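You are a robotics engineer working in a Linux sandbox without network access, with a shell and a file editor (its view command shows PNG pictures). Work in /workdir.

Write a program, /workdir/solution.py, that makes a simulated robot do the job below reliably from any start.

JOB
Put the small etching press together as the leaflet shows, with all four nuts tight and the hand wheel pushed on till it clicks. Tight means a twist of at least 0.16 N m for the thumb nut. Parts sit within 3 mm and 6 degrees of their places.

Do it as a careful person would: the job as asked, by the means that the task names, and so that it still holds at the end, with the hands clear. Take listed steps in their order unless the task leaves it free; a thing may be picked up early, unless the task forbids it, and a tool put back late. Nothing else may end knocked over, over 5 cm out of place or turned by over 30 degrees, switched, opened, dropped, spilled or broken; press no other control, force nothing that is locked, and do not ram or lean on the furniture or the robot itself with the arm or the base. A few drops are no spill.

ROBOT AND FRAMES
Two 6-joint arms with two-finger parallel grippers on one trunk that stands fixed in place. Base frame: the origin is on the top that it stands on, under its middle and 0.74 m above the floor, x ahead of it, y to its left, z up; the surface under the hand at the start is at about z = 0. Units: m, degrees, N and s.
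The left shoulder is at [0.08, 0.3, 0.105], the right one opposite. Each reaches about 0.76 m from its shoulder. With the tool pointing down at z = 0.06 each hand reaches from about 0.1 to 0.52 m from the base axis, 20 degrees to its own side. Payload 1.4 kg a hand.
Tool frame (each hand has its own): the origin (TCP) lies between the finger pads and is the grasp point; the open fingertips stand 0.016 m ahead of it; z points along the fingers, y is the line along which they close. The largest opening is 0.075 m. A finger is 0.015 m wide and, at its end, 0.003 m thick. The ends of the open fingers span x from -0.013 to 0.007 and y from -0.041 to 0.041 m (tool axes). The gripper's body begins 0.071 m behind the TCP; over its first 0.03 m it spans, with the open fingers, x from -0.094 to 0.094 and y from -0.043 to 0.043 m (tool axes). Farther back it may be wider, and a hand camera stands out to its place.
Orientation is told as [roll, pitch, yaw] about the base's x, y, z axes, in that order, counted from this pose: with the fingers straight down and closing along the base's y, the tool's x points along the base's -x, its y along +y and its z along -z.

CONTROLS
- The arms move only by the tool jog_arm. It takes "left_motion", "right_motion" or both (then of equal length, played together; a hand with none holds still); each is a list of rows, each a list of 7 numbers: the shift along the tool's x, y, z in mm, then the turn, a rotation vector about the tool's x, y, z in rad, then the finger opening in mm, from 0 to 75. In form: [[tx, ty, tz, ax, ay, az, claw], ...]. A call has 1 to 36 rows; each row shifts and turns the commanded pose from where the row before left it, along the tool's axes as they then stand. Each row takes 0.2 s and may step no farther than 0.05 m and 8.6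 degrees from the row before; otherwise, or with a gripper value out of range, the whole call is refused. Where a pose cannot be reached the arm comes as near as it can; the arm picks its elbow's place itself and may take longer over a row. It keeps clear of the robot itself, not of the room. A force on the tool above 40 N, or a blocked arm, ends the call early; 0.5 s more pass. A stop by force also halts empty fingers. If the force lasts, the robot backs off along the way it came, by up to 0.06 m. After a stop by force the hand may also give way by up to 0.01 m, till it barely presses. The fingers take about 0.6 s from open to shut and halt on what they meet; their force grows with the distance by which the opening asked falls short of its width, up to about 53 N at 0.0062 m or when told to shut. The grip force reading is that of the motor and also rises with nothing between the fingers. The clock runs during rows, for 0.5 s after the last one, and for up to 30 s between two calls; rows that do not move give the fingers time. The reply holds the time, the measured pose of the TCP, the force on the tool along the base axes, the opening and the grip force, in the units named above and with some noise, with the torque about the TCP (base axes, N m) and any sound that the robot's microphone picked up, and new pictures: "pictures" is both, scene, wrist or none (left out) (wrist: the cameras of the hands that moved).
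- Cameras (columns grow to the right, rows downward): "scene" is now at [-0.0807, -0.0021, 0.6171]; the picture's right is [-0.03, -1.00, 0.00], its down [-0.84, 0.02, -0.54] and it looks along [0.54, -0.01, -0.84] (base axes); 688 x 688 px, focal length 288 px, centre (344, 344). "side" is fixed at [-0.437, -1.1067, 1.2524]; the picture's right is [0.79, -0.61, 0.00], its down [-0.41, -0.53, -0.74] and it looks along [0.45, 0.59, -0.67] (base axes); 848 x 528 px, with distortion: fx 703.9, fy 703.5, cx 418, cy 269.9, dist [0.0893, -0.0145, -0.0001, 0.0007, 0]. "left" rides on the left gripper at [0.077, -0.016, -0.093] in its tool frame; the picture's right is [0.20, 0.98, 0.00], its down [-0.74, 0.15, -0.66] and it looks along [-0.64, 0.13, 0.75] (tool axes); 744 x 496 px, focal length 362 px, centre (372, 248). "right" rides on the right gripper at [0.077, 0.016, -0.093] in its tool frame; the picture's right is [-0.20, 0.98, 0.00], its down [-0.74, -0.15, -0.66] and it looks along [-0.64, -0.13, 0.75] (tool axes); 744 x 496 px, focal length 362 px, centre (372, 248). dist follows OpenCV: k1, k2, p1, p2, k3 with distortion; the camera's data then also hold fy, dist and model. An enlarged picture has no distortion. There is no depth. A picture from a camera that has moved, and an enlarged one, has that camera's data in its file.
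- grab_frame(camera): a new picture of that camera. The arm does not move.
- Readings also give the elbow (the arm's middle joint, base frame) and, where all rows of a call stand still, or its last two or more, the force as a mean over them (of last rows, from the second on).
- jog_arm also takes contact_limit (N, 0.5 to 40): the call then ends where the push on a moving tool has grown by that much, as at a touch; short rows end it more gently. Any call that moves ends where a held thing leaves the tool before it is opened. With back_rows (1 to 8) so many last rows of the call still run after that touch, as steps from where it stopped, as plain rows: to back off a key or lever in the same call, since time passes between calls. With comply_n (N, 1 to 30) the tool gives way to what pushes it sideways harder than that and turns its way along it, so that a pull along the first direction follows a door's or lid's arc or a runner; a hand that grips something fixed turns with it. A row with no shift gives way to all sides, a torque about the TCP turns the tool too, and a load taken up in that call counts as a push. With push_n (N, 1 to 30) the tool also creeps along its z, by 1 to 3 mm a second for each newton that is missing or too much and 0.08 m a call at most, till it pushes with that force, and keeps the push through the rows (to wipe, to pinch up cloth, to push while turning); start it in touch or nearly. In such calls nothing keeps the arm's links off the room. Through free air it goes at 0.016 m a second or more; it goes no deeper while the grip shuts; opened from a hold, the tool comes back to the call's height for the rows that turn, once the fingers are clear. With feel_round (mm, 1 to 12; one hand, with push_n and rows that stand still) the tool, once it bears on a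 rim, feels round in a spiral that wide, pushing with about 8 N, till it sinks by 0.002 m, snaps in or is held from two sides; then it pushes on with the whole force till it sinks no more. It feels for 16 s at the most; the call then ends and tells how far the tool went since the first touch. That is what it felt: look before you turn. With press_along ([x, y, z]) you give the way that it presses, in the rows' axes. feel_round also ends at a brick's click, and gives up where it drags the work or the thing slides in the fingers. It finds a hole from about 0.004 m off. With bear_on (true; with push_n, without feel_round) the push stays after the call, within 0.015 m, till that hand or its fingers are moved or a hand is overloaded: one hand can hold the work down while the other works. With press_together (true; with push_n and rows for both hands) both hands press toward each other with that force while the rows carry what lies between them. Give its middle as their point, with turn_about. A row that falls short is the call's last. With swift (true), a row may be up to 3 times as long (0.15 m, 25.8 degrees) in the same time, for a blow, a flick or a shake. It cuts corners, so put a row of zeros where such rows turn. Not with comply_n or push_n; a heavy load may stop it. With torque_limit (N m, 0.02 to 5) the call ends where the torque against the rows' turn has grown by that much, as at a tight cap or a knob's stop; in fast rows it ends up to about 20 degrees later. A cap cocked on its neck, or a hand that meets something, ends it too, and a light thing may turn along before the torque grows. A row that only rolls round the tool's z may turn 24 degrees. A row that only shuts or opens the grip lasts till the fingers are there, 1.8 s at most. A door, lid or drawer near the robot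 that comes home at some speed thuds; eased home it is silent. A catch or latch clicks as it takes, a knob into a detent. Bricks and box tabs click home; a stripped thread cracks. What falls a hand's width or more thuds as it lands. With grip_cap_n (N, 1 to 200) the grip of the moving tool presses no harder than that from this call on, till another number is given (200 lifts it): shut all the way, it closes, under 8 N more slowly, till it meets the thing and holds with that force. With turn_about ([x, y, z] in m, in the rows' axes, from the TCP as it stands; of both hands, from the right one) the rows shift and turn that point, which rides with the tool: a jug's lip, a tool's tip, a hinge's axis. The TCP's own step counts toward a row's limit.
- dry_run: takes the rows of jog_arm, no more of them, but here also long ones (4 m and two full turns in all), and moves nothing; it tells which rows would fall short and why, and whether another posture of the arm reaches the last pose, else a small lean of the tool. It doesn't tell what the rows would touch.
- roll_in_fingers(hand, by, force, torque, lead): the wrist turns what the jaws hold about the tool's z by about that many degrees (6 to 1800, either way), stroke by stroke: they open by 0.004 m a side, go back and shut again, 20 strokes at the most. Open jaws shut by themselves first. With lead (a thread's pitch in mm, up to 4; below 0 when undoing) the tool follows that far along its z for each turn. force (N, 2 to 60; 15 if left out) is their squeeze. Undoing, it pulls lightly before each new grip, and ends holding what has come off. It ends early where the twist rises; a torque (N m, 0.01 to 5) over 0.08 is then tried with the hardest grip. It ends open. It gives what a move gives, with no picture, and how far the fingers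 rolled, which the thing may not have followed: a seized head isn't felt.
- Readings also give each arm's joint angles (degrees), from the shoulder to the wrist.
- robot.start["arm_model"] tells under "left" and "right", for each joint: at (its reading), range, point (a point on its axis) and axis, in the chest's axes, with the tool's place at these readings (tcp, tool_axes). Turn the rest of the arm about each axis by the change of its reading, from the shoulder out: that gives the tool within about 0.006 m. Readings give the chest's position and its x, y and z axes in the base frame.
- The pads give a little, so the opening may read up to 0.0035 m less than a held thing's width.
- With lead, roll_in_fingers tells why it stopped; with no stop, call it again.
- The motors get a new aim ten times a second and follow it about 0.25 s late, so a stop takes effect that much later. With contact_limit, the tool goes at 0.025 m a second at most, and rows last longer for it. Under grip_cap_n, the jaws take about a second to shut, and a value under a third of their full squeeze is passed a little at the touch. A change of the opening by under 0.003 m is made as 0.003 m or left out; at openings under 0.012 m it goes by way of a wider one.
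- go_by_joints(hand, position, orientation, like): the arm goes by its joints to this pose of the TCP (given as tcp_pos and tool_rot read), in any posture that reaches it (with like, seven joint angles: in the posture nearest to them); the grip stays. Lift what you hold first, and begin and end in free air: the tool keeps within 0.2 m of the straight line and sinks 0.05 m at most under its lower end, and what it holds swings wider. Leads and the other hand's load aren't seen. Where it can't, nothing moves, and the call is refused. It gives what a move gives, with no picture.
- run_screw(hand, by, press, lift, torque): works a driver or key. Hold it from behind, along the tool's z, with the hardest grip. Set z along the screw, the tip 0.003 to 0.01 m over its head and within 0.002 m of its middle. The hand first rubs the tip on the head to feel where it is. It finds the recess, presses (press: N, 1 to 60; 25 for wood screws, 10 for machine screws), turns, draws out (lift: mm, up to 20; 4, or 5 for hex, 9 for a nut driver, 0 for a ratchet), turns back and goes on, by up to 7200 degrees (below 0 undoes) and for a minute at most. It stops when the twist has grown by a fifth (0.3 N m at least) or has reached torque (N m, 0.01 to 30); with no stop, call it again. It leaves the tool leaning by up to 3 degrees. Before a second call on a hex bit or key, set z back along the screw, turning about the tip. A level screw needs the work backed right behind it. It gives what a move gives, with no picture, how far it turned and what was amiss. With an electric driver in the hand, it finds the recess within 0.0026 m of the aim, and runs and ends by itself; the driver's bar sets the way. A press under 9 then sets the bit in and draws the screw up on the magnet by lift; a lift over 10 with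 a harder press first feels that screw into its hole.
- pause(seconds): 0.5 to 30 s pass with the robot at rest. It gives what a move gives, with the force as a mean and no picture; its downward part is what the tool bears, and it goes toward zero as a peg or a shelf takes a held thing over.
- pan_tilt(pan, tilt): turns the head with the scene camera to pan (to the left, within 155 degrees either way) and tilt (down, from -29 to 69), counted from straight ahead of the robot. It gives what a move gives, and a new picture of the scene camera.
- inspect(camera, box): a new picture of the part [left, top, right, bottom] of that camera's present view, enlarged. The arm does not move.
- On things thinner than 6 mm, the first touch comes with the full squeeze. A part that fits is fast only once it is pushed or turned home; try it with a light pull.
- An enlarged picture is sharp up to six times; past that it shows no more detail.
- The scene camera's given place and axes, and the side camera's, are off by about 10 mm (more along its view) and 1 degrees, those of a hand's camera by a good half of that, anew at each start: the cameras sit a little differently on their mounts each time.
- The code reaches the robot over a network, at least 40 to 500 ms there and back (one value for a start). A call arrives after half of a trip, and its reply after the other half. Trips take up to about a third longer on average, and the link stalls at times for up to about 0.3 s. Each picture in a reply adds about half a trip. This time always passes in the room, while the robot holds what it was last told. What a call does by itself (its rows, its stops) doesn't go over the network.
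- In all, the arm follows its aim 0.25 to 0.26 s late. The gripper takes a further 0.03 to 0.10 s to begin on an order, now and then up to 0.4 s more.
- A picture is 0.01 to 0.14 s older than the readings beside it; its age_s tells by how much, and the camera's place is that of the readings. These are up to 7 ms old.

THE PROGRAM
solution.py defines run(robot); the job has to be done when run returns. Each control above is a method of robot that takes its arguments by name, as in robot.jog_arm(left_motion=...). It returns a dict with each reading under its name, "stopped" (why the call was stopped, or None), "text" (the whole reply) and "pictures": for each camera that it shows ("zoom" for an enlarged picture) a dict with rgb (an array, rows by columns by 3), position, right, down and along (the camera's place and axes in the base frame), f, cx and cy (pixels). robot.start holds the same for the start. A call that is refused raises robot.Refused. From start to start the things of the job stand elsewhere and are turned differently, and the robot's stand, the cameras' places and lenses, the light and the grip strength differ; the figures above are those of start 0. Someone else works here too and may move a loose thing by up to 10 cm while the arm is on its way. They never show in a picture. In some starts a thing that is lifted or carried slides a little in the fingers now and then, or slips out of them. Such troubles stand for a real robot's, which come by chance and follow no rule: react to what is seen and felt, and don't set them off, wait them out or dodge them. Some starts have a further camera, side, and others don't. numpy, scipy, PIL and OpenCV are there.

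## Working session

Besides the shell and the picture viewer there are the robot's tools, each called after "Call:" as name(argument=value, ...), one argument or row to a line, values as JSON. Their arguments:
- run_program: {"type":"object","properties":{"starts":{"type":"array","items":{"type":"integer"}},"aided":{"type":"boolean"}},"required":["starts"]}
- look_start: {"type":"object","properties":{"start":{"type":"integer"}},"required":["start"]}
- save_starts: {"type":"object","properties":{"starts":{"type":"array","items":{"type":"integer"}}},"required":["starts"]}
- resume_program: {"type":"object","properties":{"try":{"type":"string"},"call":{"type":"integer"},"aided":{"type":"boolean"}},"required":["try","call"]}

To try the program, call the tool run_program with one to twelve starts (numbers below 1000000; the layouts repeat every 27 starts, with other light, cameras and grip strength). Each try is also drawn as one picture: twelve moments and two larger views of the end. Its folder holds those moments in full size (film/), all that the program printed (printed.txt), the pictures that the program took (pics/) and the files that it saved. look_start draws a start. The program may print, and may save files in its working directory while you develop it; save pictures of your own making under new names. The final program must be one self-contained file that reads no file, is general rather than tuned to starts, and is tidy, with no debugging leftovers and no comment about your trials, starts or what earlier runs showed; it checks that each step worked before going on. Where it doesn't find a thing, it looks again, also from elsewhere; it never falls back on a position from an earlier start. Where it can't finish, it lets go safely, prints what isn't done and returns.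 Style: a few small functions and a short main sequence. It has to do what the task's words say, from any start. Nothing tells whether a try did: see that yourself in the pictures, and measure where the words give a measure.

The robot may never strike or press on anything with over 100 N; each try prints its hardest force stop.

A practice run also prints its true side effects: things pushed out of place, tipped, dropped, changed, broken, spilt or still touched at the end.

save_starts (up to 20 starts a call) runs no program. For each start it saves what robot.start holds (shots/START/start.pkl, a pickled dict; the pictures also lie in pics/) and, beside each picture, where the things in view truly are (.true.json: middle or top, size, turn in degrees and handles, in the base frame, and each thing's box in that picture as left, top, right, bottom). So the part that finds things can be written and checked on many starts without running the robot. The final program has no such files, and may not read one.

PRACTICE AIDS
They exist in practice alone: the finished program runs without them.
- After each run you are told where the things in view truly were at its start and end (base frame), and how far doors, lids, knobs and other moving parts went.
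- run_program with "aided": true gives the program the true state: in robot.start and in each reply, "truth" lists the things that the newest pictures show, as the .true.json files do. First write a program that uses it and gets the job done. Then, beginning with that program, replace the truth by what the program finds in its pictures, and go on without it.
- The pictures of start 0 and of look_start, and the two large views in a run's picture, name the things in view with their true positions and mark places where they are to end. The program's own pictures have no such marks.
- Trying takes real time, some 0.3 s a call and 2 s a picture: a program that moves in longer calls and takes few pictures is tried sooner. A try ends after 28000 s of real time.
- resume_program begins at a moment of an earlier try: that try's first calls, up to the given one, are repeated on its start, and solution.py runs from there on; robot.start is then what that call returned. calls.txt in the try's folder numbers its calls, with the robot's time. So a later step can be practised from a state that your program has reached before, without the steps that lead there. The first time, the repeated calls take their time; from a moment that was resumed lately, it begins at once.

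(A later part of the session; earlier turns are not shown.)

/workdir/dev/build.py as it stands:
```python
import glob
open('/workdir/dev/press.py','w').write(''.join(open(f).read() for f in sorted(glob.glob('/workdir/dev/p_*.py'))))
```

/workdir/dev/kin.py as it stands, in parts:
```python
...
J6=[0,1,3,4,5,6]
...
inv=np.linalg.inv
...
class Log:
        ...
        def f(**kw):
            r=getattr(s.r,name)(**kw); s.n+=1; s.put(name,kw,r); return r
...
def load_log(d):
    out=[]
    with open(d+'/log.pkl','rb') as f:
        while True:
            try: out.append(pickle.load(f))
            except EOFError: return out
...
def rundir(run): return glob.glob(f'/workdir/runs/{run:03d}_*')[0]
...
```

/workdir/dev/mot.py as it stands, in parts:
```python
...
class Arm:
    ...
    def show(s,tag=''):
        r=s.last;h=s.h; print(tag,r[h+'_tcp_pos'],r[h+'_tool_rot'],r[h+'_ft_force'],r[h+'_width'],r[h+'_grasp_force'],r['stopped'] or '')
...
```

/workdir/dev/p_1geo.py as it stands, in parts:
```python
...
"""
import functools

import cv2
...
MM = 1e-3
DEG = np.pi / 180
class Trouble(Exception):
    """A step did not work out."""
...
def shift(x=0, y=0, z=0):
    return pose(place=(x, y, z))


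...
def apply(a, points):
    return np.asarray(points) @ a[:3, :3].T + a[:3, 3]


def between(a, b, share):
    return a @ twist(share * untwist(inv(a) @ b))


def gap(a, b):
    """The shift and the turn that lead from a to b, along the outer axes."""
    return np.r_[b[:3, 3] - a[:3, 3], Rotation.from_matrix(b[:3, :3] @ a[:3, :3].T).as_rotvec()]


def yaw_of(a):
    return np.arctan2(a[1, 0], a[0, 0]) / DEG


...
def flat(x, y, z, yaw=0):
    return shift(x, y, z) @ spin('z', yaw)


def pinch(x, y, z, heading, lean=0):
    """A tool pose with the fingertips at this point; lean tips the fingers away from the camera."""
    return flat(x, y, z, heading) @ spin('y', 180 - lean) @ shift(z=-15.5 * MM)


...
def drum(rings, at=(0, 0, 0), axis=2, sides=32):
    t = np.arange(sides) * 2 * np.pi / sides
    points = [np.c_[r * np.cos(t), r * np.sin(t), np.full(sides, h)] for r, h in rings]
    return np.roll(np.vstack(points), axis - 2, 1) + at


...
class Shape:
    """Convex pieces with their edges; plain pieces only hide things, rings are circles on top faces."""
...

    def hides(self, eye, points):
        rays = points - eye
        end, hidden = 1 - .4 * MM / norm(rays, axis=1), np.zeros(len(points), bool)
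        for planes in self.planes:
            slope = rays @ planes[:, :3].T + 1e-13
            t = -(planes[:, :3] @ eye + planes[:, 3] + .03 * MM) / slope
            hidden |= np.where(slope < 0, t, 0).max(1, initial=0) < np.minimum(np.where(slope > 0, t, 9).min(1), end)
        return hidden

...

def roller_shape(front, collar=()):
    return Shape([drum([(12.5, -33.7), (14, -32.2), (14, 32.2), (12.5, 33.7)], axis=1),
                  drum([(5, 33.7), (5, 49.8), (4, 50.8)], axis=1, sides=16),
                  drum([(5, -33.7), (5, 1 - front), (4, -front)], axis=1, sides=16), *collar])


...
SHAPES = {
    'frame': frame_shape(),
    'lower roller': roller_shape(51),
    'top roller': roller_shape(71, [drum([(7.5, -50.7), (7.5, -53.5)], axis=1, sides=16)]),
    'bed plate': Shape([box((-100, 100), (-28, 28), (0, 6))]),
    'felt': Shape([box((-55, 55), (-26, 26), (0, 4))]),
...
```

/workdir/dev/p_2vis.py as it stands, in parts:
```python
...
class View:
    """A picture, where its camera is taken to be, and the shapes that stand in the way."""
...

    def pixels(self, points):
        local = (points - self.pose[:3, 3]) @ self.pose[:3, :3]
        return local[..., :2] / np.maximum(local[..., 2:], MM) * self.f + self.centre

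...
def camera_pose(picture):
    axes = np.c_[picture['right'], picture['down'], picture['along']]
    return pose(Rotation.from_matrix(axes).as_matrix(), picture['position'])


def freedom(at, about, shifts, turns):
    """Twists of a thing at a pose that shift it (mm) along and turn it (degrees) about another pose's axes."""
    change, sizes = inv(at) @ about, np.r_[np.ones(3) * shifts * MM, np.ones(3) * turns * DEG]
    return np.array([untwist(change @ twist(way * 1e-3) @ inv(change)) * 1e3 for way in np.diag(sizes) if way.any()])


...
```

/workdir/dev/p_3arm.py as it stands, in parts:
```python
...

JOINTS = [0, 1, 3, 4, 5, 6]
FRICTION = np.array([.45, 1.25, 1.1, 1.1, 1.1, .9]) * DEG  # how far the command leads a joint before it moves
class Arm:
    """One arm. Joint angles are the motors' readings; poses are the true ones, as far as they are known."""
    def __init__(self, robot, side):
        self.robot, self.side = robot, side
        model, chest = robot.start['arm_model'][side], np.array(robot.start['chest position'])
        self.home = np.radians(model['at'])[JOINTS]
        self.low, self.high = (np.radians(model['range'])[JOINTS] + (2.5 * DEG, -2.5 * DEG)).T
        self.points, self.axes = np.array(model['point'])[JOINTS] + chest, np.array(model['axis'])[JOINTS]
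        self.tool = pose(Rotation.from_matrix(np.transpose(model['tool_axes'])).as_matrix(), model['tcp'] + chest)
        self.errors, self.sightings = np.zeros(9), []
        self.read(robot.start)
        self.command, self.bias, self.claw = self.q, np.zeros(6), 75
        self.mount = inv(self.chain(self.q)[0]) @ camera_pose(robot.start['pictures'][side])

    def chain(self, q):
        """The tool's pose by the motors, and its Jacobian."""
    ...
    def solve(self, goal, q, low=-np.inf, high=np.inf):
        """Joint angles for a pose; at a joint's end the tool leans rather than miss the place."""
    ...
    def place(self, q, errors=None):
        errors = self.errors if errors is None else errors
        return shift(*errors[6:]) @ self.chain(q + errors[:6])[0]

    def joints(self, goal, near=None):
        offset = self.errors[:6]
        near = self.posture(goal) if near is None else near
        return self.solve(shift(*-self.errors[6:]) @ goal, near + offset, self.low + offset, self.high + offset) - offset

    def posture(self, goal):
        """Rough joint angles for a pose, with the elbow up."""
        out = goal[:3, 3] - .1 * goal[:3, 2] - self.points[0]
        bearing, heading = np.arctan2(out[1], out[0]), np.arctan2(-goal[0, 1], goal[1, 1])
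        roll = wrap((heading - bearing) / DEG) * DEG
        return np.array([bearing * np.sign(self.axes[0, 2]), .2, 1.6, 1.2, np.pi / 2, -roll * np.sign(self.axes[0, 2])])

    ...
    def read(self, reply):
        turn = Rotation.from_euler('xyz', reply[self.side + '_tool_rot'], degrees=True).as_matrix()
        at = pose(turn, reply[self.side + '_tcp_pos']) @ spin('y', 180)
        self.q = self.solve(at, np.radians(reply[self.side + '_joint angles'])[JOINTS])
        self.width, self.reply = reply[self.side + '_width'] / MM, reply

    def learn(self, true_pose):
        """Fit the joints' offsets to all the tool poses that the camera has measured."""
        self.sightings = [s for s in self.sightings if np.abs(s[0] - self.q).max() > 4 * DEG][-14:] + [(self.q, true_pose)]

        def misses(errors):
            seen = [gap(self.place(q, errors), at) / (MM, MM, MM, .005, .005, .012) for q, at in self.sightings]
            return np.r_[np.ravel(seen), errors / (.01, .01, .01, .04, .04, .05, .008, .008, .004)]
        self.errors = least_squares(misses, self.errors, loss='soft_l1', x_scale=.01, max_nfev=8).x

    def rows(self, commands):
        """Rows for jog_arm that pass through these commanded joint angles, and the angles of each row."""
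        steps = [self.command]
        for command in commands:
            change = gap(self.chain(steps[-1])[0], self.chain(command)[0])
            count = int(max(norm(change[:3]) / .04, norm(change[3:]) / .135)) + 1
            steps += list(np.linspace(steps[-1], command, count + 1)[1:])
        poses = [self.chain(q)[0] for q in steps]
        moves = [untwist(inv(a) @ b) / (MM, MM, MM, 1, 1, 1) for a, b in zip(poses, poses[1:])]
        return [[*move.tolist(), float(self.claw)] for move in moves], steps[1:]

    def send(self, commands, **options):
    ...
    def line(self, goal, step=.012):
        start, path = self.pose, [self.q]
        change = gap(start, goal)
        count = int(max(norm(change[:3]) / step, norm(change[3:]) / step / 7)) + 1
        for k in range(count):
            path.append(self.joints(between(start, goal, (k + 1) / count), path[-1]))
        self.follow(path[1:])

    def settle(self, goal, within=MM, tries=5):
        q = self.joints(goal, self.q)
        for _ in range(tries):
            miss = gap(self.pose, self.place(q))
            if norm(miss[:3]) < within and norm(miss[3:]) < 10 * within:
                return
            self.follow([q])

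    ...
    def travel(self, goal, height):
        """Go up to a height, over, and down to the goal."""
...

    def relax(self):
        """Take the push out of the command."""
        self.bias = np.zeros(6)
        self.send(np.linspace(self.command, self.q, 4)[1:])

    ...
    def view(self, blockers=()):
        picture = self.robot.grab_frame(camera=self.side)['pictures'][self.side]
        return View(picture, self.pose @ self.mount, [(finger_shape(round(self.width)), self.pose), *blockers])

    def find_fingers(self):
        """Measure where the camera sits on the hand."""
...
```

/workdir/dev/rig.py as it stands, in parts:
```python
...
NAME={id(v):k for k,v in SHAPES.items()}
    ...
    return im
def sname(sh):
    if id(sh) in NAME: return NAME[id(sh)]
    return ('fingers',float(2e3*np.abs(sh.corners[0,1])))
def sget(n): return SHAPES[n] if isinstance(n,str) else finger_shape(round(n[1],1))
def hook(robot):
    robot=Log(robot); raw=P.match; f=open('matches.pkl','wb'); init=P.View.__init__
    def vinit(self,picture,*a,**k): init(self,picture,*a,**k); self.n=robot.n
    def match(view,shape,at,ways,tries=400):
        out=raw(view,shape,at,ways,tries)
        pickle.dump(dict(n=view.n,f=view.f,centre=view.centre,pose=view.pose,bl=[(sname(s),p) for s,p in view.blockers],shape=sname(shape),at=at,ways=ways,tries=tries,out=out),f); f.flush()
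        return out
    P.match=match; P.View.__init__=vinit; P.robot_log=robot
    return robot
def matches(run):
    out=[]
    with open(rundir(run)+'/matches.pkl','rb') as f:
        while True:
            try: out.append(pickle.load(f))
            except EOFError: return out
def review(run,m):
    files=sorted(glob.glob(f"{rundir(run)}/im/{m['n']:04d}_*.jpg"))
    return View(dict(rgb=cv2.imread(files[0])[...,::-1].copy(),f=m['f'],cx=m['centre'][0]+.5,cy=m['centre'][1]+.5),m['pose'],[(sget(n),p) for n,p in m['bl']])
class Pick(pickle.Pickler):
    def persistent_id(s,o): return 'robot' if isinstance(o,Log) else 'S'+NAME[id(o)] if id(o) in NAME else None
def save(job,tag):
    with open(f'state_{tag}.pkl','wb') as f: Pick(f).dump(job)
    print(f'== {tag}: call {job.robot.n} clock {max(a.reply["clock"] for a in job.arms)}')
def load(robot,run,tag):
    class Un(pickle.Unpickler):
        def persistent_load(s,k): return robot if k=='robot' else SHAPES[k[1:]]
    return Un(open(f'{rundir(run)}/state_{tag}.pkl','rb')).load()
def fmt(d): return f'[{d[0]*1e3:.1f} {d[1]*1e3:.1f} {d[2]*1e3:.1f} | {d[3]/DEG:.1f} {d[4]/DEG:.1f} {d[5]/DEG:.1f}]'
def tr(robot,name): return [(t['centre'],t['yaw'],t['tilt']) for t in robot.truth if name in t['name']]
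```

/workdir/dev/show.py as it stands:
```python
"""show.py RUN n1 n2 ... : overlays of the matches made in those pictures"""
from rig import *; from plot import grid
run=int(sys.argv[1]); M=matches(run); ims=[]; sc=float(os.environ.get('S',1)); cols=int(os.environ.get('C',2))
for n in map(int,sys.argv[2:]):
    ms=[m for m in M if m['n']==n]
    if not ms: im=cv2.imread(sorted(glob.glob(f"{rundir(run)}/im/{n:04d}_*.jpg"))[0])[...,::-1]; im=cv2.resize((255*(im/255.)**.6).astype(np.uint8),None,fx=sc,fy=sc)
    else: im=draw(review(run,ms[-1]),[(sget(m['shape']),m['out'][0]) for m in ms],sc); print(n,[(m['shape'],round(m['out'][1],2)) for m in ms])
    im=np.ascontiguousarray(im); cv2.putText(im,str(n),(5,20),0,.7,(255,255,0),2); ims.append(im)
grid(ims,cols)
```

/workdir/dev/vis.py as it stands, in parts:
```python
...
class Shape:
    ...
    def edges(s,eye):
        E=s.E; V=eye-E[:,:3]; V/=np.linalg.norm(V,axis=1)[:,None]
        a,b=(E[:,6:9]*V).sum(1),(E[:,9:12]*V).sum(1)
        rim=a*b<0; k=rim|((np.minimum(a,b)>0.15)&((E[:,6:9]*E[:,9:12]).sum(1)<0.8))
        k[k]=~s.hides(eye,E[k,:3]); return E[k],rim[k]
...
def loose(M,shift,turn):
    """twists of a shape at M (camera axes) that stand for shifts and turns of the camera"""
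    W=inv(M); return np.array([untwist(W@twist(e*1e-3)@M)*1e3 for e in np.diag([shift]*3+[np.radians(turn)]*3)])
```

View /tmp/m.png

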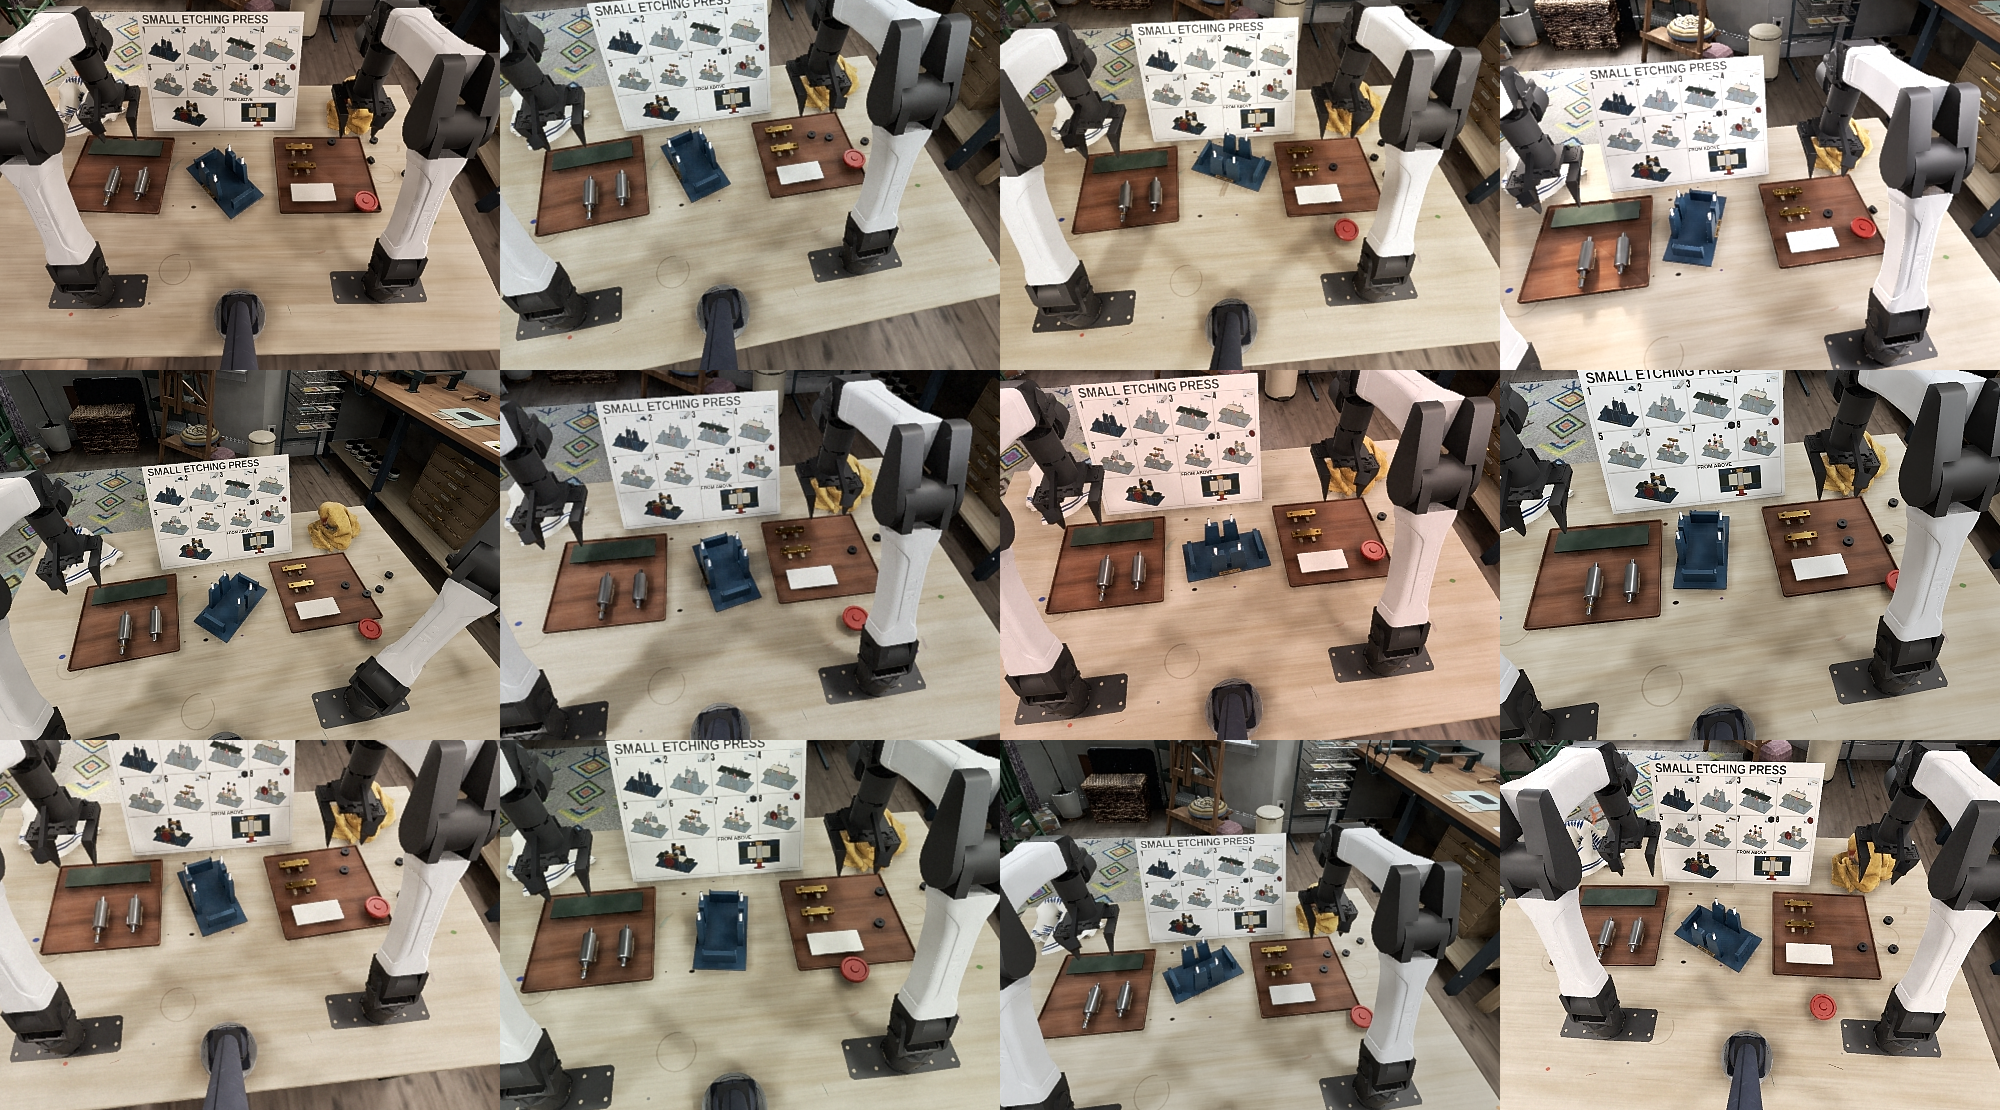

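```bash
cd /workdir/dev; python3 - <<'E'
from kin import *
L=load_log(rundir(7))
for n,name,kw,r in L[25:28]:
    print(n,name,[k for k in r if k not in('truth',)], {k:{a:b for a,b in v.items()} for k,v in r['pictures'].items()})
print(L[25][3]['text'])
print(L[0][3]['arm_model']['right'])
E
```

```text
25 jog_arm ['stopped', 'text', 'clock', 'left_tcp_pos', 'left_tool_rot', 'left_ft_force', 'left_moment', 'left_width', 'left_grasp_force', 'left_joint angles', 'left_elbow', 'right_tcp_pos', 'right_tool_rot', 'right_ft_force', 'right_moment', 'right_width', 'right_grasp_force', 'right_joint angles', 'right_elbow', "right joints allow a turn about the tool's z of", 'chest position', 'chest axes', 'head pan, tilt', 'pictures'] {}
26 grab_frame ['stopped', 'text', 'taken', 'pictures'] {'right': {'position': array([ 0.1822, -0.1054,  0.2433]), 'right': array([-0.5477,  0.8366,  0.0018]), 'down': array([0.6314, 0.4118, 0.6571]), 'along': array([ 0.549 ,  0.361 , -0.7538]), 'f': 362.5, 'cx': 372.0, 'cy': 248.0, 'age_s': 0.098}}
27 jog_arm ['stopped', 'text', 'clock', 'left_tcp_pos', 'left_tool_rot', 'left_ft_force', 'left_moment', 'left_width', 'left_grasp_force', 'left_joint angles', 'left_elbow', 'right_tcp_pos', 'right_tool_rot', 'right_ft_force', 'right_moment', 'right_width', 'right_grasp_force', 'right_joint angles', 'right_elbow', "right joints allow a turn about the tool's z of", 'chest position', 'chest axes', 'head pan, tilt', 'pictures'] {}
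clock: 36.7
left_tcp_pos: [0.2494, 0.2483, 0.1578]
left_tool_rot: [-0.1, 0.6, -30.0]
left_ft_force: [-6.4, -0.1, -5.0]
left_moment: [-0.13, -0.1, -0.11]
left_width: 0.0752
left_grasp_force: 0.1
left_joint angles: [18.0, -6.3, 0.0, 103.2, 83.7, 90.1, -12.0]
left_elbow: [0.0511, 0.3031, 0.3669]
right_tcp_pos: [0.2494, -0.0606, 0.15]
right_tool_rot: [0.1, -0.3, 44.8]
right_ft_force: [-6.3, -6.3, -6.7]
right_moment: [0.0, -0.13, -0.09]
right_width: 0.0752
right_grasp_force: 0.1
right_joint angles: [50.7, 17.1, 0.0, 79.1, 83.5, 89.9, 5.9]
right_elbow: [0.122, -0.2249, 0.357]
right joints allow a turn about the tool's z of: [110.0, -130.0]
chest position: [-0.0001, -0.0001, 0.105]
chest axes: [[1.0, 0.0, 0.0], [0.0, 1.0, 0.0], [0.0, 0.0, 1.0]]
head pan, tilt: [-1.5, 57.2]
{'at': [0.49, 25.48, 0.0, 73.91, 81.1, 88.97, 0.98], 'range': [[-148.0, 173.0], [-88.0, 118.0], [0.0, 0.0], [2.0, 175.0], [-88.0, 88.0], [2.0, 178.0], [-118.0, 118.0]], 'point': [[0.06, -0.3, -0.0409], [0.08, -0.2998, 0.0], [0.08, -0.2998, 0.0], [0.1936, -0.2988, 0.2384], [0.4451, -0.2967, 0.2576], [0.4839, -0.2964, 0.1832], [0.4441, -0.2961, 0.1483]], 'axis': [[0.0, 0.0, 1.0], [-0.0085, 1.0, 0.0], [0.0, 0.0, 0.0], [-0.0085, 1.0, 0.0], [-0.0085, 1.0, 0.0], [-0.9999, -0.0085, 0.0085], [-0.0087, 0.0178, -0.9998]], 'slides': [False, False, False, False, False, False, False], 'tcp': [0.399, -0.2934, 0.0177], 'tool_axes': [[-0.9999, 0.0086, 0.0088], [0.0088, 0.9998, 0.0178], [-0.0087, 0.0178, -0.9998]]}
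```

```bash
cd /workdir/dev; python3 - <<'E'
import re
s=open('p_1geo.py').read()
s=s.replace('''def roller_shape(front, collar=()):
    return Shape([drum([(12.5, -33.7), (14, -32.2), (14, 32.2), (12.5, 33.7)], axis=1),
                  drum([(5, 33.7), (5, 49.8), (4, 50.8)], axis=1, sides=16),
                  drum([(5, -33.7), (5, 1 - front), (4, -front)], axis=1, sides=16), *collar])''','''def roller_shape(front, collar=()):
    return Shape([drum([(12.5, -33.7), (14, -32.2), (14, 32.2), (12.5, 33.7)], axis=1),
                  drum([(5, -33.7), (5, -49.8), (4, -50.8)], axis=1, sides=16),
                  drum([(5, 33.7), (5, front - 1), (4, front)], axis=1, sides=16), *collar])''')
s=s.replace("[drum([(7.5, -50.7), (7.5, -53.5)], axis=1, sides=16)]","[drum([(7.5, 50.7), (7.5, 53.5)], axis=1, sides=16)]")
s=s.replace('''    def hides(self, eye, points):''','''    def plus(self, other, at, exact):
        """This shape with another on it, whose edges count only where its place is exact."""
        both = copy.copy(self)
        both.planes = self.planes + [planes @ inv(at) for planes in other.planes]
        if exact:
            ways = (other.edges[:, 3:].reshape(-1, 3) @ at[:3, :3].T).reshape(-1, 9)
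            both.edges = np.vstack([self.edges, np.c_[apply(at, other.edges[:, :3]), ways]])
        return both

    def hides(self, eye, points):''')
s=s.replace("import functools\n","import copy\nimport functools\n")
s=s.replace('''def pinch(''','''def upright(a, z=0):
    return flat(*a[:2, 3], z, yaw_of(a))


def pinch(''')
open('p_1geo.py','w').write(s)
s=open('p_3arm.py').read()
a=s.index("    def learn(self"); b=s.index("    def rows(self")
s=s[:a]+'''    def learn(self, frame):
        """Fit the joints' offsets so that the frame, seen from many postures, stands upright and in one place."""
        in_tool = inv(self.pose) @ frame
        self.sightings = [s for s in self.sightings if np.abs(s[0] - self.q).max() > 4 * DEG][-11:] + [(self.q, in_tool)]

        def misses(errors):
            seen = np.array([gap(upright(frame), self.place(q, errors) @ at) for q, at in self.sightings])
            seen -= seen.mean(0) * (1, 1, 0, 0, 0, 1)
            return np.r_[np.ravel(seen / (MM, MM, MM, .005, .005, .012)), errors / (.01, .01, .01, .04, .04, .05, 1, 1, .004)]
        self.errors = least_squares(misses, self.errors, loss='soft_l1', x_scale=.01, max_nfev=8).x
        return self.pose @ in_tool

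'''+s[b:]
s=s.replace("errors / (.01, .01, .01, .04, .04, .05, 1, 1, .004)","errors / (.01, .01, .01, .04, .04, .05, .008, .008, .004)")
s=s.replace('''        self.mount = inv(self.chain(self.q)[0]) @ camera_pose(robot.start['pictures'][side])
''','''        self.mount = self.told_mount = inv(self.chain(self.q)[0]) @ camera_pose(robot.start['pictures'][side])
''')
s=s.replace('''['pictures'][self.side]
        return View''','''['pictures'][self.side]
        self.q = self.solve(camera_pose(picture) @ inv(self.told_mount), self.q)
        return View''')
s=s.replace('''    def posture(self, goal):''','''    def reaches(self, goal):
        return norm(gap(self.place(self.joints(goal)), goal) / (.002, .002, .002, .04, .04, .04)) < 1

    def posture(self, goal):''')
s=s.replace('''    def relax(self):''','''    def drag(self, goals):
        """Take a load along: the command leads by more and more, until the joints keep up."""
        for goal in goals:
            q, lead = self.joints(goal, self.q), self.command - self.q
            self.send([np.clip(q + np.clip(lead, -.25, .25), self.low, self.high)])

    def park(self, outward=.36):
        sign = 1 if self.side == 'left' else -1
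        self.travel(pinch(.56 - outward * .85, sign * outward, .135, sign * (outward - .3) * 250), HIGH)

    def relax(self):''')
s=s.replace("JOINTS = [","HIGH = .14  # the tool clears the frame at this height\nJOINTS = [")
open('p_3arm.py','w').write(s)
E
cat > p_5job.py <<'E'
# ---------------------------------------------------------------- the frame

class Job:
    """What is known of the table: the frame with what is mounted on it, and the loose things."""

    def __init__(self, robot):
        self.robot = robot
        self.left, self.right = self.arms = Arm(robot, 'left'), Arm(robot, 'right')
        self.frame, self.built, self.trays, self.loose, self.busy = None, SHAPES['frame'], [], {}, None

    def use(self, arm):
        """Get the other arm out of the way."""
        if self.busy not in (None, arm):
            self.busy.park()
        self.busy = arm
        return arm

    def see_frame(self, arm, view, spread=1.):
        """The frame's pose in a picture of this arm, which also teaches the arm its errors."""
        guess = self.frame if arm.frame is None else arm.frame
        ways = np.vstack([freedom(guess, guess, (8, 8, 0), (0, 0, 3)), freedom(guess, view.pose, 3, 1.5)]) * spread
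        seen, score = match(view, self.built, guess, ways, int(400 * spread ** 2) + 100)
        if score < .5:
            raise Trouble('the frame is not where it was')
        arm.frame = arm.learn(seen)
        view.move(arm.pose @ arm.mount)
        self.frame = upright(arm.frame)
        return arm.frame

    def frame_moved(self, to):
        self.frame = upright(to)
        for arm in self.arms:
            arm.frame, arm.sightings = None, []

    def room(self, points):
        """How far points on the table are from the trays, the head's pole and the loose things."""
        points = np.c_[points[:, :2], np.zeros(len(points))]
        boxes = [norm(np.maximum(np.abs(apply(inv(tray), points)[:, :2]) - (.128, .126), 0), axis=1) for tray in self.trays]
        discs = [norm(points[:, :2] - at[:2, 3], axis=1) - .028 for places in self.loose.values() for at in places]
        return np.min([*boxes, *discs, norm(points - (.03, 0, 0), axis=1) - .05], axis=0)


def frame_station(job):
    """The free spot nearest to the one where both arms reach down onto the frame, wheel side to the left."""
    rim = np.array([(x, y, 0) for x in np.linspace(-.1, .1, 9) for y in (-.055, 0, .055)])
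    spots = [shift(x, y) for x in np.arange(.195, .24, .01) for y in np.arange(-.1, .1, .005)]
    return max(spots, key=lambda at: 5 * min(job.room(apply(at, rim)).min(), .015) - norm(at[:2, 3] - (.2, -.03)))


def frame_route(job, station):
    """Poses of the frame on its way: to a spot with room, round, and on to the station."""
    spots = np.array([(x, y) for x in np.arange(.2, .3, .005) for y in np.arange(-.12, .15, .005)])
    spot = spots[np.argmax(5 * np.minimum(job.room(spots), .13) - norm(spots - station[:2, 3], axis=1))]
    yaw, route = yaw_of(job.frame), [job.frame]
    for stop in ([flat(*spot, 0, yaw), shift(*spot)] if abs(yaw) > 20 else []) + [station]:
        start = route[-1]
        change = gap(start, stop)
        count = int(max(norm(change[:3]) / .015, norm(change[3:]) / .13)) + 1
        route += [between(start, stop, (k + 1) / count) for k in range(count)]
    return route


def best_hold(job, route):
    """The arm and the grip on an end wall that take the frame farthest along its route."""
    def progress(hold):
        arm, grip = hold
        angles = [arm.joints(at @ grip) for at in route]
        good = [arm.reaches(at @ grip) and (at @ grip)[0, 3] < .43 and abs(q[5]) < 1.85 for at, q in zip(route, angles)]
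        count = (good + [False]).index(False)
        return count, -max(norm((at @ grip)[:2, 3] - arm.points[0, :2]) for at in route[:count + 1])
    holds = [(arm, pinch(x, 0, .017, heading)) for arm in job.arms for x in (.0796, -.0796) for heading in (90, -90)]
    best = max(holds, key=progress)
    return *best, route[:progress(best)[0]]


def drag_frame(job, route):
    arm, grip, route = best_hold(job, route)
    if len(route) < 2:
        raise Trouble('no arm reaches the frame')
    job.use(arm).grip(45)
    arm.travel(shift(z=.105) @ job.frame @ grip, HIGH)
    frame = job.see_frame(arm, arm.view(), 2)
    arm.line(shift(z=.04) @ frame @ grip)
    frame = job.see_frame(arm, arm.view())
    arm.line(frame @ grip)
    arm.settle(frame @ grip, 2 * MM)
    arm.grip(0)
    held = inv(frame) @ arm.pose
    try:
        if not 7 < arm.width < 13:
            raise Trouble("the frame's end wall is not in the fingers")
        arm.drag([shift(z=MM) @ at @ held for at in route[1:] + route[-1:]])
    finally:
        arm.relax()
        arm.grip(40)
        job.frame_moved(arm.pose @ inv(held))
        arm.line(shift(z=.105) @ job.frame @ grip, .02)
    job.see_frame(arm, arm.view(), 2)


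def place_frame(job):
    station = frame_station(job)
    for _ in range(6):
        miss = gap(job.frame, station)
        if norm(miss[:2]) < .015 and abs(miss[5]) < 7 * DEG:
            return
        drag_frame(job, frame_route(job, station))
    raise Trouble('the frame could not be brought within reach')


E
python3 - <<'E'
s=open('/workdir/dev/p_2vis.py').read()
s=s.replace('''    def pixels(self, points):''','''    def move(self, place):
        self.blockers = [(shape, place @ inv(self.pose) @ at) for shape, at in self.blockers]
        self.pose = place

    def pixels(self, points):''')
open('/workdir/dev/p_2vis.py','w').write(s)
s=open('/workdir/dev/p_3arm.py').read()
s=s.replace("self.errors, self.sightings = np.zeros(9), []","self.errors, self.sightings, self.frame = np.zeros(9), [], None")
open('/workdir/dev/p_3arm.py','w').write(s)
s=open('/workdir/dev/rig.py').read()
a=s.index("def sname"); b=s.index("def matches")
s=s[:a]+'''SEEN={}
def sname(sh):
    if id(sh) in NAME: return NAME[id(sh)]
    if id(sh) not in SEEN:
        SEEN[id(sh)]=(f'shape{len(SEEN)}',sh); os.makedirs('shapes',exist_ok=True)
        pickle.dump(sh,open(f'shapes/{SEEN[id(sh)][0]}.pkl','wb'))
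    return SEEN[id(sh)][0]
def sget(n,run): return SHAPES[n] if n in SHAPES else pickle.load(open(f'{rundir(run)}/shapes/{n}.pkl','rb'))
def hook(robot,verbose=True):
    robot=Log(robot); raw=P.match; f=open('matches.pkl','wb'); init=P.View.__init__
    def vinit(self,picture,*a,**k): init(self,picture,*a,**k); self.n=robot.n
    def match(view,shape,at,ways,tries=400):
        out=raw(view,shape,at,ways,tries)
        pickle.dump(dict(n=view.n,f=view.f,centre=view.centre,pose=view.pose,bl=[(sname(s),p) for s,p in view.blockers],shape=sname(shape),at=at,ways=ways,tries=tries,out=out),f); f.flush()
        if verbose: note(f'match {sname(shape)} {out[1]:.2f} moved {fmt(gap(at,out[0]))}')
        return out
    P.match=match; P.View.__init__=vinit; P.robot_log=robot; P.note=note; P.fmt=fmt; P.tr=tr
    return robot
def note(*a):
    with open('notes.txt','a') as f: print(P.robot_log.n,*a,file=f)
def truth_survey(job,noise=.008):
    """stand-in for the scene survey"""
    th={}; rng=np.random.default_rng(1)
    for t in job.robot.start['truth']: th[t['name'],tuple(t['centre'])]=t
    job.trays=[]; job.loose={}
    for t in th.values():
        x,y,z=t['centre']; x,y=np.array([x,y])+rng.normal(size=2)*noise; n=t['name'].replace(' pad',''); yaw=t.get('yaw',0)
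        if n=='press frame': job.frame=flat(x,y,0,yaw+180)
        elif 'tray' in n: job.trays.append(flat(x,y,0,yaw))
        elif n in SHAPES:
            z={'lower roller':z,'top roller':z,'bed plate':z-.003,'felt':z-.002,'bearing bar':z,'thumb nut':z-.007,'hand wheel':z-.0145}[n]
            job.loose.setdefault(n,[]).append(flat(x+.01*(n=='top roller'),y,z,yaw+180))
'''+s[b:]
s=s.replace("[(sget(n),p) for n,p in m['bl']]","[(sget(n,run),p) for n,p in m['bl']]")
open('/workdir/dev/rig.py','w').write(s)
s=open('/workdir/dev/show.py').read()
s=s.replace("sget(m['shape'])","sget(m['shape'],run)")
open('/workdir/dev/show.py','w').write(s)
E
python3 build.py
cat > ../solution.py <<'E'
import sys; sys.path.insert(0,'/workdir/dev')
from rig import *
def run(robot):
    robot=hook(robot); job=Job(robot); truth_survey(job)
    for arm in job.arms:
        arm.park(); print(arm.find_fingers())
    place_frame(job)
    print(job.frame[:2,3],yaw_of(job.frame),tr(robot,'press frame'))
    save(job,'frame')
E
cat > t1.py <<'E'
from rig import *
class R: pass
for s in range(14):
    r=R(); r.start=pickle.load(open(f'/workdir/shots/{s}/start.pkl','rb'))
    import json
    r.start['truth']=[t for f in glob.glob(f'/workdir/shots/{s}/pics/*.true.json') for t in json.load(open(f))['things']]
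    job=Job(r); truth_survey(job,0); t=time.time()
    st=frame_station(job); out=[]
    for i in range(5):
        route=frame_route(job,st); arm,grip,done=best_hold(job,route); out.append((arm.side,len(done),len(route)))
        if len(done)==len(route) or len(done)<2: break
        job.frame=done[-1]
    print(s,st[:2,3].round(3),out,round(time.time()-t,1))
E
python3 t1.py
```

```text
0 [ 0.195 -0.03 ] [('right', 20, 20)] 0.5
1 [ 0.195 -0.03 ] [('right', 14, 14)] 0.4
2 [ 0.195 -0.03 ] [('right', 18, 26), ('right', 10, 10)] 1.2
3 [ 0.195 -0.03 ] [('right', 30, 37), ('right', 9, 9)] 1.3
4 [ 0.195 -0.03 ] [('right', 19, 19)] 0.6
5 [ 0.195 -0.03 ] [('right', 12, 12)] 0.4
6 [ 0.195 -0.03 ] [('left', 26, 26)] 0.7
7 [ 0.195 -0.03 ] [('left', 14, 14)] 0.4
8 [ 0.195 -0.03 ] [('left', 28, 36), ('left', 10, 10)] 1.8
9 [ 0.195 -0.03 ] [('left', 12, 12)] 0.5
10 [ 0.195 -0.03 ] [('right', 27, 27)] 1.0
11 [0.195 0.02 ] [('left', 21, 21)] 0.7
12 [ 0.195 -0.03 ] [('left', 15, 15)] 0.5
13 [ 0.195 -0.03 ] [('left', 13, 13)] 0.4
```

Call:
run_program(
  starts=[3],
  aided=true,
)

```text
start 3: the program crashed; ended at 55 s after 49 calls; force stops 0; side effects: none; picture: runs/008_start3/film.png
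truly, at the start (base frame, m): press frame middle [0.38, 0.016, 0.05], turned -17.0 degrees; lower roller middle [0.324, 0.181, 0.019], turned -91.0 degrees; bed plate middle [0.445, 0.249, 0.016], turned -91.0 degrees; felt pad middle [0.295, -0.24, 0.015], turned -90.0 degrees; top roller middle [0.316, 0.256, 0.019], turned -91.0 degrees; bearing bar middle [0.375, -0.22, 0.016], turned -90.0 degrees; bearing bar middle [0.44, -0.22, 0.016], turned -90.0 degrees; thumb nut middle [0.239, -0.479, 0.007], turned 70.0 degrees; thumb nut middle [0.359, -0.416, 0.009], turned -20.0 degrees; thumb nut middle [0.226, -0.4, 0.007], turned -119.0 degrees; thumb nut middle [0.362, -0.301, 0.012], turned -78.0 degrees; hand wheel middle [0.3, -0.36, 0.02], turned -90.0 degrees; roller tray middle [0.37, 0.25, 0.007], turned -91.0 degrees; fittings tray middle [0.365, -0.28, 0.008], turned -90.0 degrees; yellow t-shirt middle [0.603, -0.421, 0.032], its own corners (two of the hem, then the upper outer ends) [[0.524, -0.425, 0.001], [0.596, -0.417, 0.001], [0.652, -0.519, 0.001], [0.548, -0.344, 0.001]], the middle of its top edge [0.687, -0.443, 0.005], 21% lying open; fern print tea towel middle [0.614, 0.422, 0.029], its own corners [[0.506, 0.454, 0.001], [0.582, 0.358, 0.001], [0.649, 0.361, 0.001], [0.599, 0.512, 0.001]], 22% lying open
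truly, at the end (base frame, m): press frame middle [0.223, -0.047, 0.05], turned -142.0 degrees; lower roller middle [0.324, 0.181, 0.019], turned -91.0 degrees; bed plate middle [0.445, 0.249, 0.016], turned -91.0 degrees; felt pad middle [0.295, -0.24, 0.015], turned -90.0 degrees; top roller middle [0.316, 0.256, 0.019], turned -91.0 degrees; bearing bar middle [0.375, -0.22, 0.016], turned -90.0 degrees; bearing bar middle [0.44, -0.22, 0.016], turned -90.0 degrees; thumb nut middle [0.239, -0.479, 0.007], turned 70.0 degrees; thumb nut middle [0.359, -0.416, 0.009], turned -20.0 degrees; thumb nut middle [0.226, -0.4, 0.007], turned -119.0 degrees; thumb nut middle [0.362, -0.301, 0.012], turned -78.0 degrees; hand wheel middle [0.3, -0.36, 0.02], turned -90.0 degrees; roller tray middle [0.37, 0.25, 0.007], turned -91.0 degrees; fittings tray middle [0.365, -0.28, 0.008], turned -90.0 degrees; press leaflet middle [0.62, 0.02, 0.133], turned -90.0 degrees; fern print tea towel middle [0.614, 0.422, 0.029], its own corners [[0.506, 0.454, 0.001], [0.582, 0.358, 0.001], [0.649, 0.361, 0.001], [0.599, 0.512, 0.001]], 22% lying open
True
True
Traceback (most recent call last):
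  File "solution.py", line 7, in run
    place_frame(job)
    ~~~~~~~~~~~^^^^^
  File "/workdir/runs/008_start3/press.py", line 618, in place_frame
    drag_frame(job, frame_route(job, station))
    ~~~~~~~~~~^^^^^^^^^^^^^^^^^^^^^^^^^^^^^^^^
  File "/workdir/runs/008_start3/press.py", line 606, in drag_frame
    arm.grip(40)
    ~~~~~~~~^^^^
  File "/workdir/runs/008_start3/press.py", line 495, in grip
    self.send([self.command], **options)
    ~~~~~~~~~^^^^^^^^^^^^^^^^^^^^^^^^^^^
  File "/workdir/runs/008_start3/press.py", line 432, in send
    raise Trouble(f"the {self.side} arm was stopped ({reply['stopped'] or 'out of reach'})")
press.Trouble: the right arm was stopped (out of reach)
```

```bash
cd /workdir/dev; cat > lg.py <<'E'
"""lg.py RUN [from to]: table of calls"""
from kin import *; import sys
run=int(sys.argv[1]); a,b=(int(v) for v in (sys.argv[2:]+['0','9999'][len(sys.argv)-2:])[:2])
notes={}
try:
    for l in open(rundir(run)+'/notes.txt'): n,t=l.split(' ',1); notes.setdefault(int(n),[]).append(t.rstrip())
except FileNotFoundError: pass
for n,name,kw,r in load_log(rundir(run)):
    if not a<=n<=b: continue
    hs=[h for h in('left','right') if h+'_motion' in kw or kw.get('hand')==h]
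    for h in hs:
        if not os.environ.get('Q'): print(n,name[:4],h[0],len(kw.get(h+'_motion',[])),(np.array(r[h+'_tcp_pos'])*1e3).round(1).tolist(),r[h+'_tool_rot'],'F',r[h+'_ft_force'],'M',r[h+'_moment'][2],'w',round(r[h+'_width']*1e3,1),round(r[h+'_grasp_force']),('q',np.array(r[h+'_joint angles'])[J6].tolist()) if os.environ.get('J') else '',r['stopped'] or '',[l for l in r['text'].split('\n') if not l.startswith(('clock','left_','right_','chest','head','left joints','right joints'))] or '')
    for t in notes.get(n,[]): print('   ',n,t)
E
J=1 python3 lg.py 8 6; python3 show.py 8 $(python3 -c "
from rig import *
print(*sorted({m['n'] for m in matches(8)}))")
```

```text
    6 match shape0 0.89 moved [-1.1 1.6 9.7 | 0.3 0.2 0.3]
7 jog_ r 1 [252.5, -358.1, 152.2] [0.2, 0.5, -14.9] F [5.8, 0.0, 2.7] M -0.06 w 45.0 0 ('q', [-16.6, -5.2, 103.4, 82.3, 89.8, -1.6])  
8 jog_ r 20 [307.8, 44.1, 141.7] [-2.5, -8.2, 73.0] F [-5.9, -11.3, -6.4] M -0.09 w 45.0 0 ('q', [56.0, 40.0, 45.6, 85.8, 90.0, -16.8])  
9 jog_ r 2 [306.8, 45.1, 137.9] [-2.4, -7.7, 73.6] F [-0.5, -2.4, 2.4] M -0.06 w 45.0 0 ('q', [56.2, 40.5, 45.8, 85.7, 90.0, -17.3])  
    10 match frame 0.82 moved [6.5 -5.9 4.2 | -1.1 -1.7 2.0]
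11 jog_ r 6 [307.0, 40.5, 75.7] [-1.8, 0.7, 75.3] F [1.3, 0.5, 2.9] M -0.04 w 45.0 0 ('q', [56.7, 46.5, 50.8, 82.8, 92.0, -18.5])  
    12 match frame 0.73 moved [-1.0 1.5 0.6 | 0.2 0.1 0.2]
13 jog_ r 4 [304.4, 38.0, 31.2] [-1.4, 1.4, 75.4] F [1.9, 2.4, 2.4] M -0.04 w 45.0 0 ('q', [56.8, 46.2, 61.5, 73.2, 91.8, -18.6])  
14 jog_ r 1 [309.6, 40.0, 30.9] [-2.0, 0.4, 75.2] F [0.0, 1.9, -1.7] M -0.09 w 45.0 0 ('q', [56.4, 46.1, 61.5, 72.1, 92.0, -18.8])  
15 jog_ r 1 [307.6, 42.0, 33.5] [-1.8, 0.3, 75.7] F [-0.4, -0.7, -3.4] M -0.06 w 45.0 0 ('q', [56.7, 46.1, 60.9, 72.7, 91.8, -19.0])  
16 jog_ r 1 [309.3, 40.3, 34.5] [-1.8, 0.4, 75.2] F [1.9, 3.0, -2.6] M 0.11 w 45.0 0 ('q', [56.4, 46.1, 60.8, 72.9, 91.8, -18.8])  
17 jog_ r 1 [308.2, 40.2, 34.1] [-1.5, 0.5, 75.1] F [-1.0, 0.4, -0.4] M 0.11 w 9.9 51 ('q', [56.4, 46.1, 60.8, 73.1, 91.6, -18.7])  
18 jog_ r 1 [306.0, 41.3, 34.7] [-1.7, -0.3, 75.2] F [8.6, 11.6, -0.1] M 0.36 w 10.1 50 ('q', [56.7, 45.0, 62.6, 71.6, 91.5, -18.5])  
19 jog_ r 1 [303.9, 41.1, 34.6] [-3.0, -2.6, 74.7] F [15.2, 10.6, -0.5] M 0.77 w 10.3 51 ('q', [57.1, 41.7, 68.0, 66.9, 92.1, -17.7])  
20 jog_ r 1 [296.6, 41.4, 33.8] [-5.2, -4.2, 72.6] F [20.3, 11.0, 0.3] M 0.59 w 11.2 51 ('q', [58.4, 38.7, 73.0, 62.9, 94.0, -14.2])  
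21 jog_ r 2 [274.4, 36.7, 32.2] [-5.4, -3.3, 70.2] F [20.8, 7.7, -7.2] M 0.26 w 11.2 50 ('q', [60.6, 36.3, 77.5, 62.0, 94.8, -9.6])  
22 jog_ r 1 [240.1, 23.6, 29.7] [-3.3, 0.9, 72.9] F [17.7, 8.7, -12.0] M 0.17 w 10.4 52 ('q', [63.5, 34.2, 82.0, 64.1, 93.4, -9.3])  
23 jog_ r 1 [215.8, 12.1, 29.0] [-1.0, 3.2, 75.2] F [15.1, 10.3, -11.0] M 0.38 w 10.1 51 ('q', [65.4, 32.1, 85.9, 65.0, 91.5, -9.7])  
24 jog_ r 1 [201.1, 4.6, 31.5] [-0.4, 3.8, 76.4] F [13.6, 12.4, -11.0] M 0.83 w 10.1 51 ('q', [66.9, 29.7, 89.2, 64.8, 91.0, -9.5])  
25 jog_ r 1 [189.0, 5.3, 33.1] [-0.1, 2.0, 74.3] F [12.5, 11.7, -10.1] M 0.88 w 10.1 51 ('q', [68.1, 27.2, 92.2, 62.5, 90.3, -6.2])  
26 jog_ r 1 [176.5, 7.0, 33.2] [-0.2, 0.7, 72.2] F [11.2, 11.7, -12.1] M 0.76 w 10.1 51 ('q', [69.7, 25.4, 94.6, 60.7, 90.3, -2.5])  
27 jog_ r 1 [162.2, 3.8, 33.7] [-0.3, 0.7, 71.7] F [8.8, 10.5, -12.9] M 0.65 w 10.1 52 ('q', [71.6, 23.7, 97.0, 60.0, 90.3, -0.1])  
28 jog_ r 1 [147.3, -2.7, 33.9] [-0.5, 0.9, 72.7] F [8.8, 11.5, -12.6] M 0.66 w 10.1 51 ('q', [73.7, 21.6, 99.8, 59.4, 90.5, 1.1])  
29 jog_ r 1 [137.7, -6.7, 33.9] [-0.8, 0.7, 73.3] F [8.3, 10.8, -13.8] M 0.58 w 10.1 51 ('q', [75.3, 20.2, 101.9, 58.7, 90.8, 2.0])  
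30 jog_ r 1 [135.1, -1.6, 34.3] [-1.0, -0.5, 69.5] F [4.6, -1.5, -16.0] M 0.85 w 10.1 51 ('q', [75.6, 20.0, 101.8, 57.8, 91.0, 6.1])  
31 jog_ r 2 [140.6, 23.6, 41.4] [0.0, -2.8, 56.8] F [-0.7, -6.3, -16.4] M 0.71 w 10.3 51 ('q', [74.2, 22.3, 96.5, 58.4, 90.8, 17.3])  
32 jog_ r 1 [149.2, 35.6, 39.1] [0.3, -2.7, 51.0] F [-3.2, -3.7, -12.1] M 0.72 w 10.1 51 ('q', [72.7, 25.2, 92.9, 59.2, 90.7, 21.7])  
33 jog_ r 2 [162.6, 42.3, 38.7] [0.5, -3.0, 44.5] F [-4.3, -2.5, -10.5] M 0.87 w 10.1 51 ('q', [70.6, 26.9, 90.5, 59.7, 90.9, 26.1])  
34 jog_ r 2 [172.9, 45.4, 35.6] [-0.5, -3.3, 37.9] F [-2.1, -1.8, -10.6] M 1.15 w 10.3 51 ('q', [69.3, 28.2, 89.2, 60.0, 92.2, 31.3])  
35 jog_ r 2 [185.5, 45.8, 33.6] [-1.2, -3.3, 28.9] F [-1.3, -2.2, -12.2] M 1.28 w 10.3 51 ('q', [67.2, 29.2, 88.2, 60.8, 93.0, 38.3])  
36 jog_ r 2 [189.8, 42.5, 32.7] [-2.2, -1.9, 21.8] F [0.0, -2.6, -10.5] M 1.29 w 10.6 51 ('q', [65.8, 30.2, 87.1, 62.9, 92.9, 44.0])  
37 jog_ r 2 [195.9, 41.8, 33.4] [-2.9, -0.8, 14.1] F [-0.4, -4.2, -8.9] M 1.31 w 11.2 51 ('q', [64.2, 31.1, 85.7, 64.9, 92.5, 50.1])  
38 jog_ r 2 [202.1, 40.8, 34.1] [-3.2, -0.4, 6.6] F [1.5, -0.3, -8.6] M 1.31 w 11.3 51 ('q', [62.6, 31.2, 85.5, 65.7, 92.1, 56.1])  
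39 jog_ r 2 [209.8, 41.0, 34.5] [-3.1, -0.1, -0.4] F [1.3, -0.7, -6.2] M 1.3 w 11.3 51 ('q', [61.0, 31.3, 85.4, 66.0, 91.6, 61.5])  
40 jog_ r 2 [217.6, 41.5, 34.2] [-3.0, -0.4, -7.2] F [3.4, 3.2, -6.5] M 1.33 w 11.9 51 ('q', [59.7, 31.2, 85.5, 65.9, 91.5, 67.0])  
41 jog_ r 2 [226.9, 42.7, 33.5] [-2.4, 0.0, -14.2] F [3.5, 5.5, 1.2] M 1.54 w 12.2 51 ('q', [58.0, 31.1, 85.9, 65.3, 90.7, 72.3])  
42 jog_ r 2 [237.3, 41.0, 32.7] [-1.6, -0.2, -21.8] F [4.7, 7.5, 1.5] M 1.73 w 12.4 51 ('q', [56.3, 30.1, 87.4, 63.9, 90.5, 78.1])  
43 jog_ r 2 [250.2, 37.2, 31.6] [-1.0, -1.0, -30.4] F [2.8, 5.8, 5.0] M 1.57 w 12.2 51 ('q', [54.5, 29.1, 89.2, 62.6, 91.1, 84.9])  
44 jog_ r 1 [260.8, 32.7, 30.7] [-0.3, -1.8, -37.3] F [4.5, 7.4, 0.4] M 1.84 w 12.4 52 ('q', [53.2, 28.0, 90.9, 61.4, 91.8, 90.4])  
45 jog_ r 2 [275.2, 21.7, 29.9] [0.4, -2.8, -46.6] F [6.9, 4.5, 0.3] M 1.63 w 11.9 51 ('q', [51.0, 26.4, 93.4, 60.2, 92.8, 97.6])  
46 jog_ r 1 [281.6, 15.0, 29.5] [0.5, -3.4, -52.7] F [7.7, 5.8, -2.7] M 1.86 w 12.2 51 ('q', [50.0, 25.4, 94.8, 60.0, 93.5, 102.7])  
47 jog_ r 1 [283.3, 12.4, 29.5] [0.7, -3.7, -54.9] F [8.6, 3.5, -0.8] M 1.71 w 11.5 51 ('q', [49.7, 24.9, 95.5, 59.9, 93.7, 104.6])  
48 jog_ r 3 [282.1, 10.7, 28.9] [0.6, -3.9, -51.4] F [2.2, 1.3, -0.8] M 0.76 w 10.3 51 ('q', [49.7, 25.0, 95.5, 59.7, 94.0, 101.1])  
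49 jog_ r 1 [281.7, 10.9, 28.7] [0.7, -4.0, -50.5] F [0.9, -0.3, -0.6] M 0.03 w 40.1 0 ('q', [49.8, 25.0, 95.5, 59.6, 94.0, 100.2])  ["right hand out of reach, approached as far as the arm can: row 1 (row 1: the arm can't take that pose from this posture; short by 0.0 m and 4.0 degrees)"]
3 [('shape0', np.float64(0.92))]
6 [('shape0', np.float64(0.89))]
10 [('frame', np.float64(0.82))]
12 [('frame', np.float64(0.73))]
```

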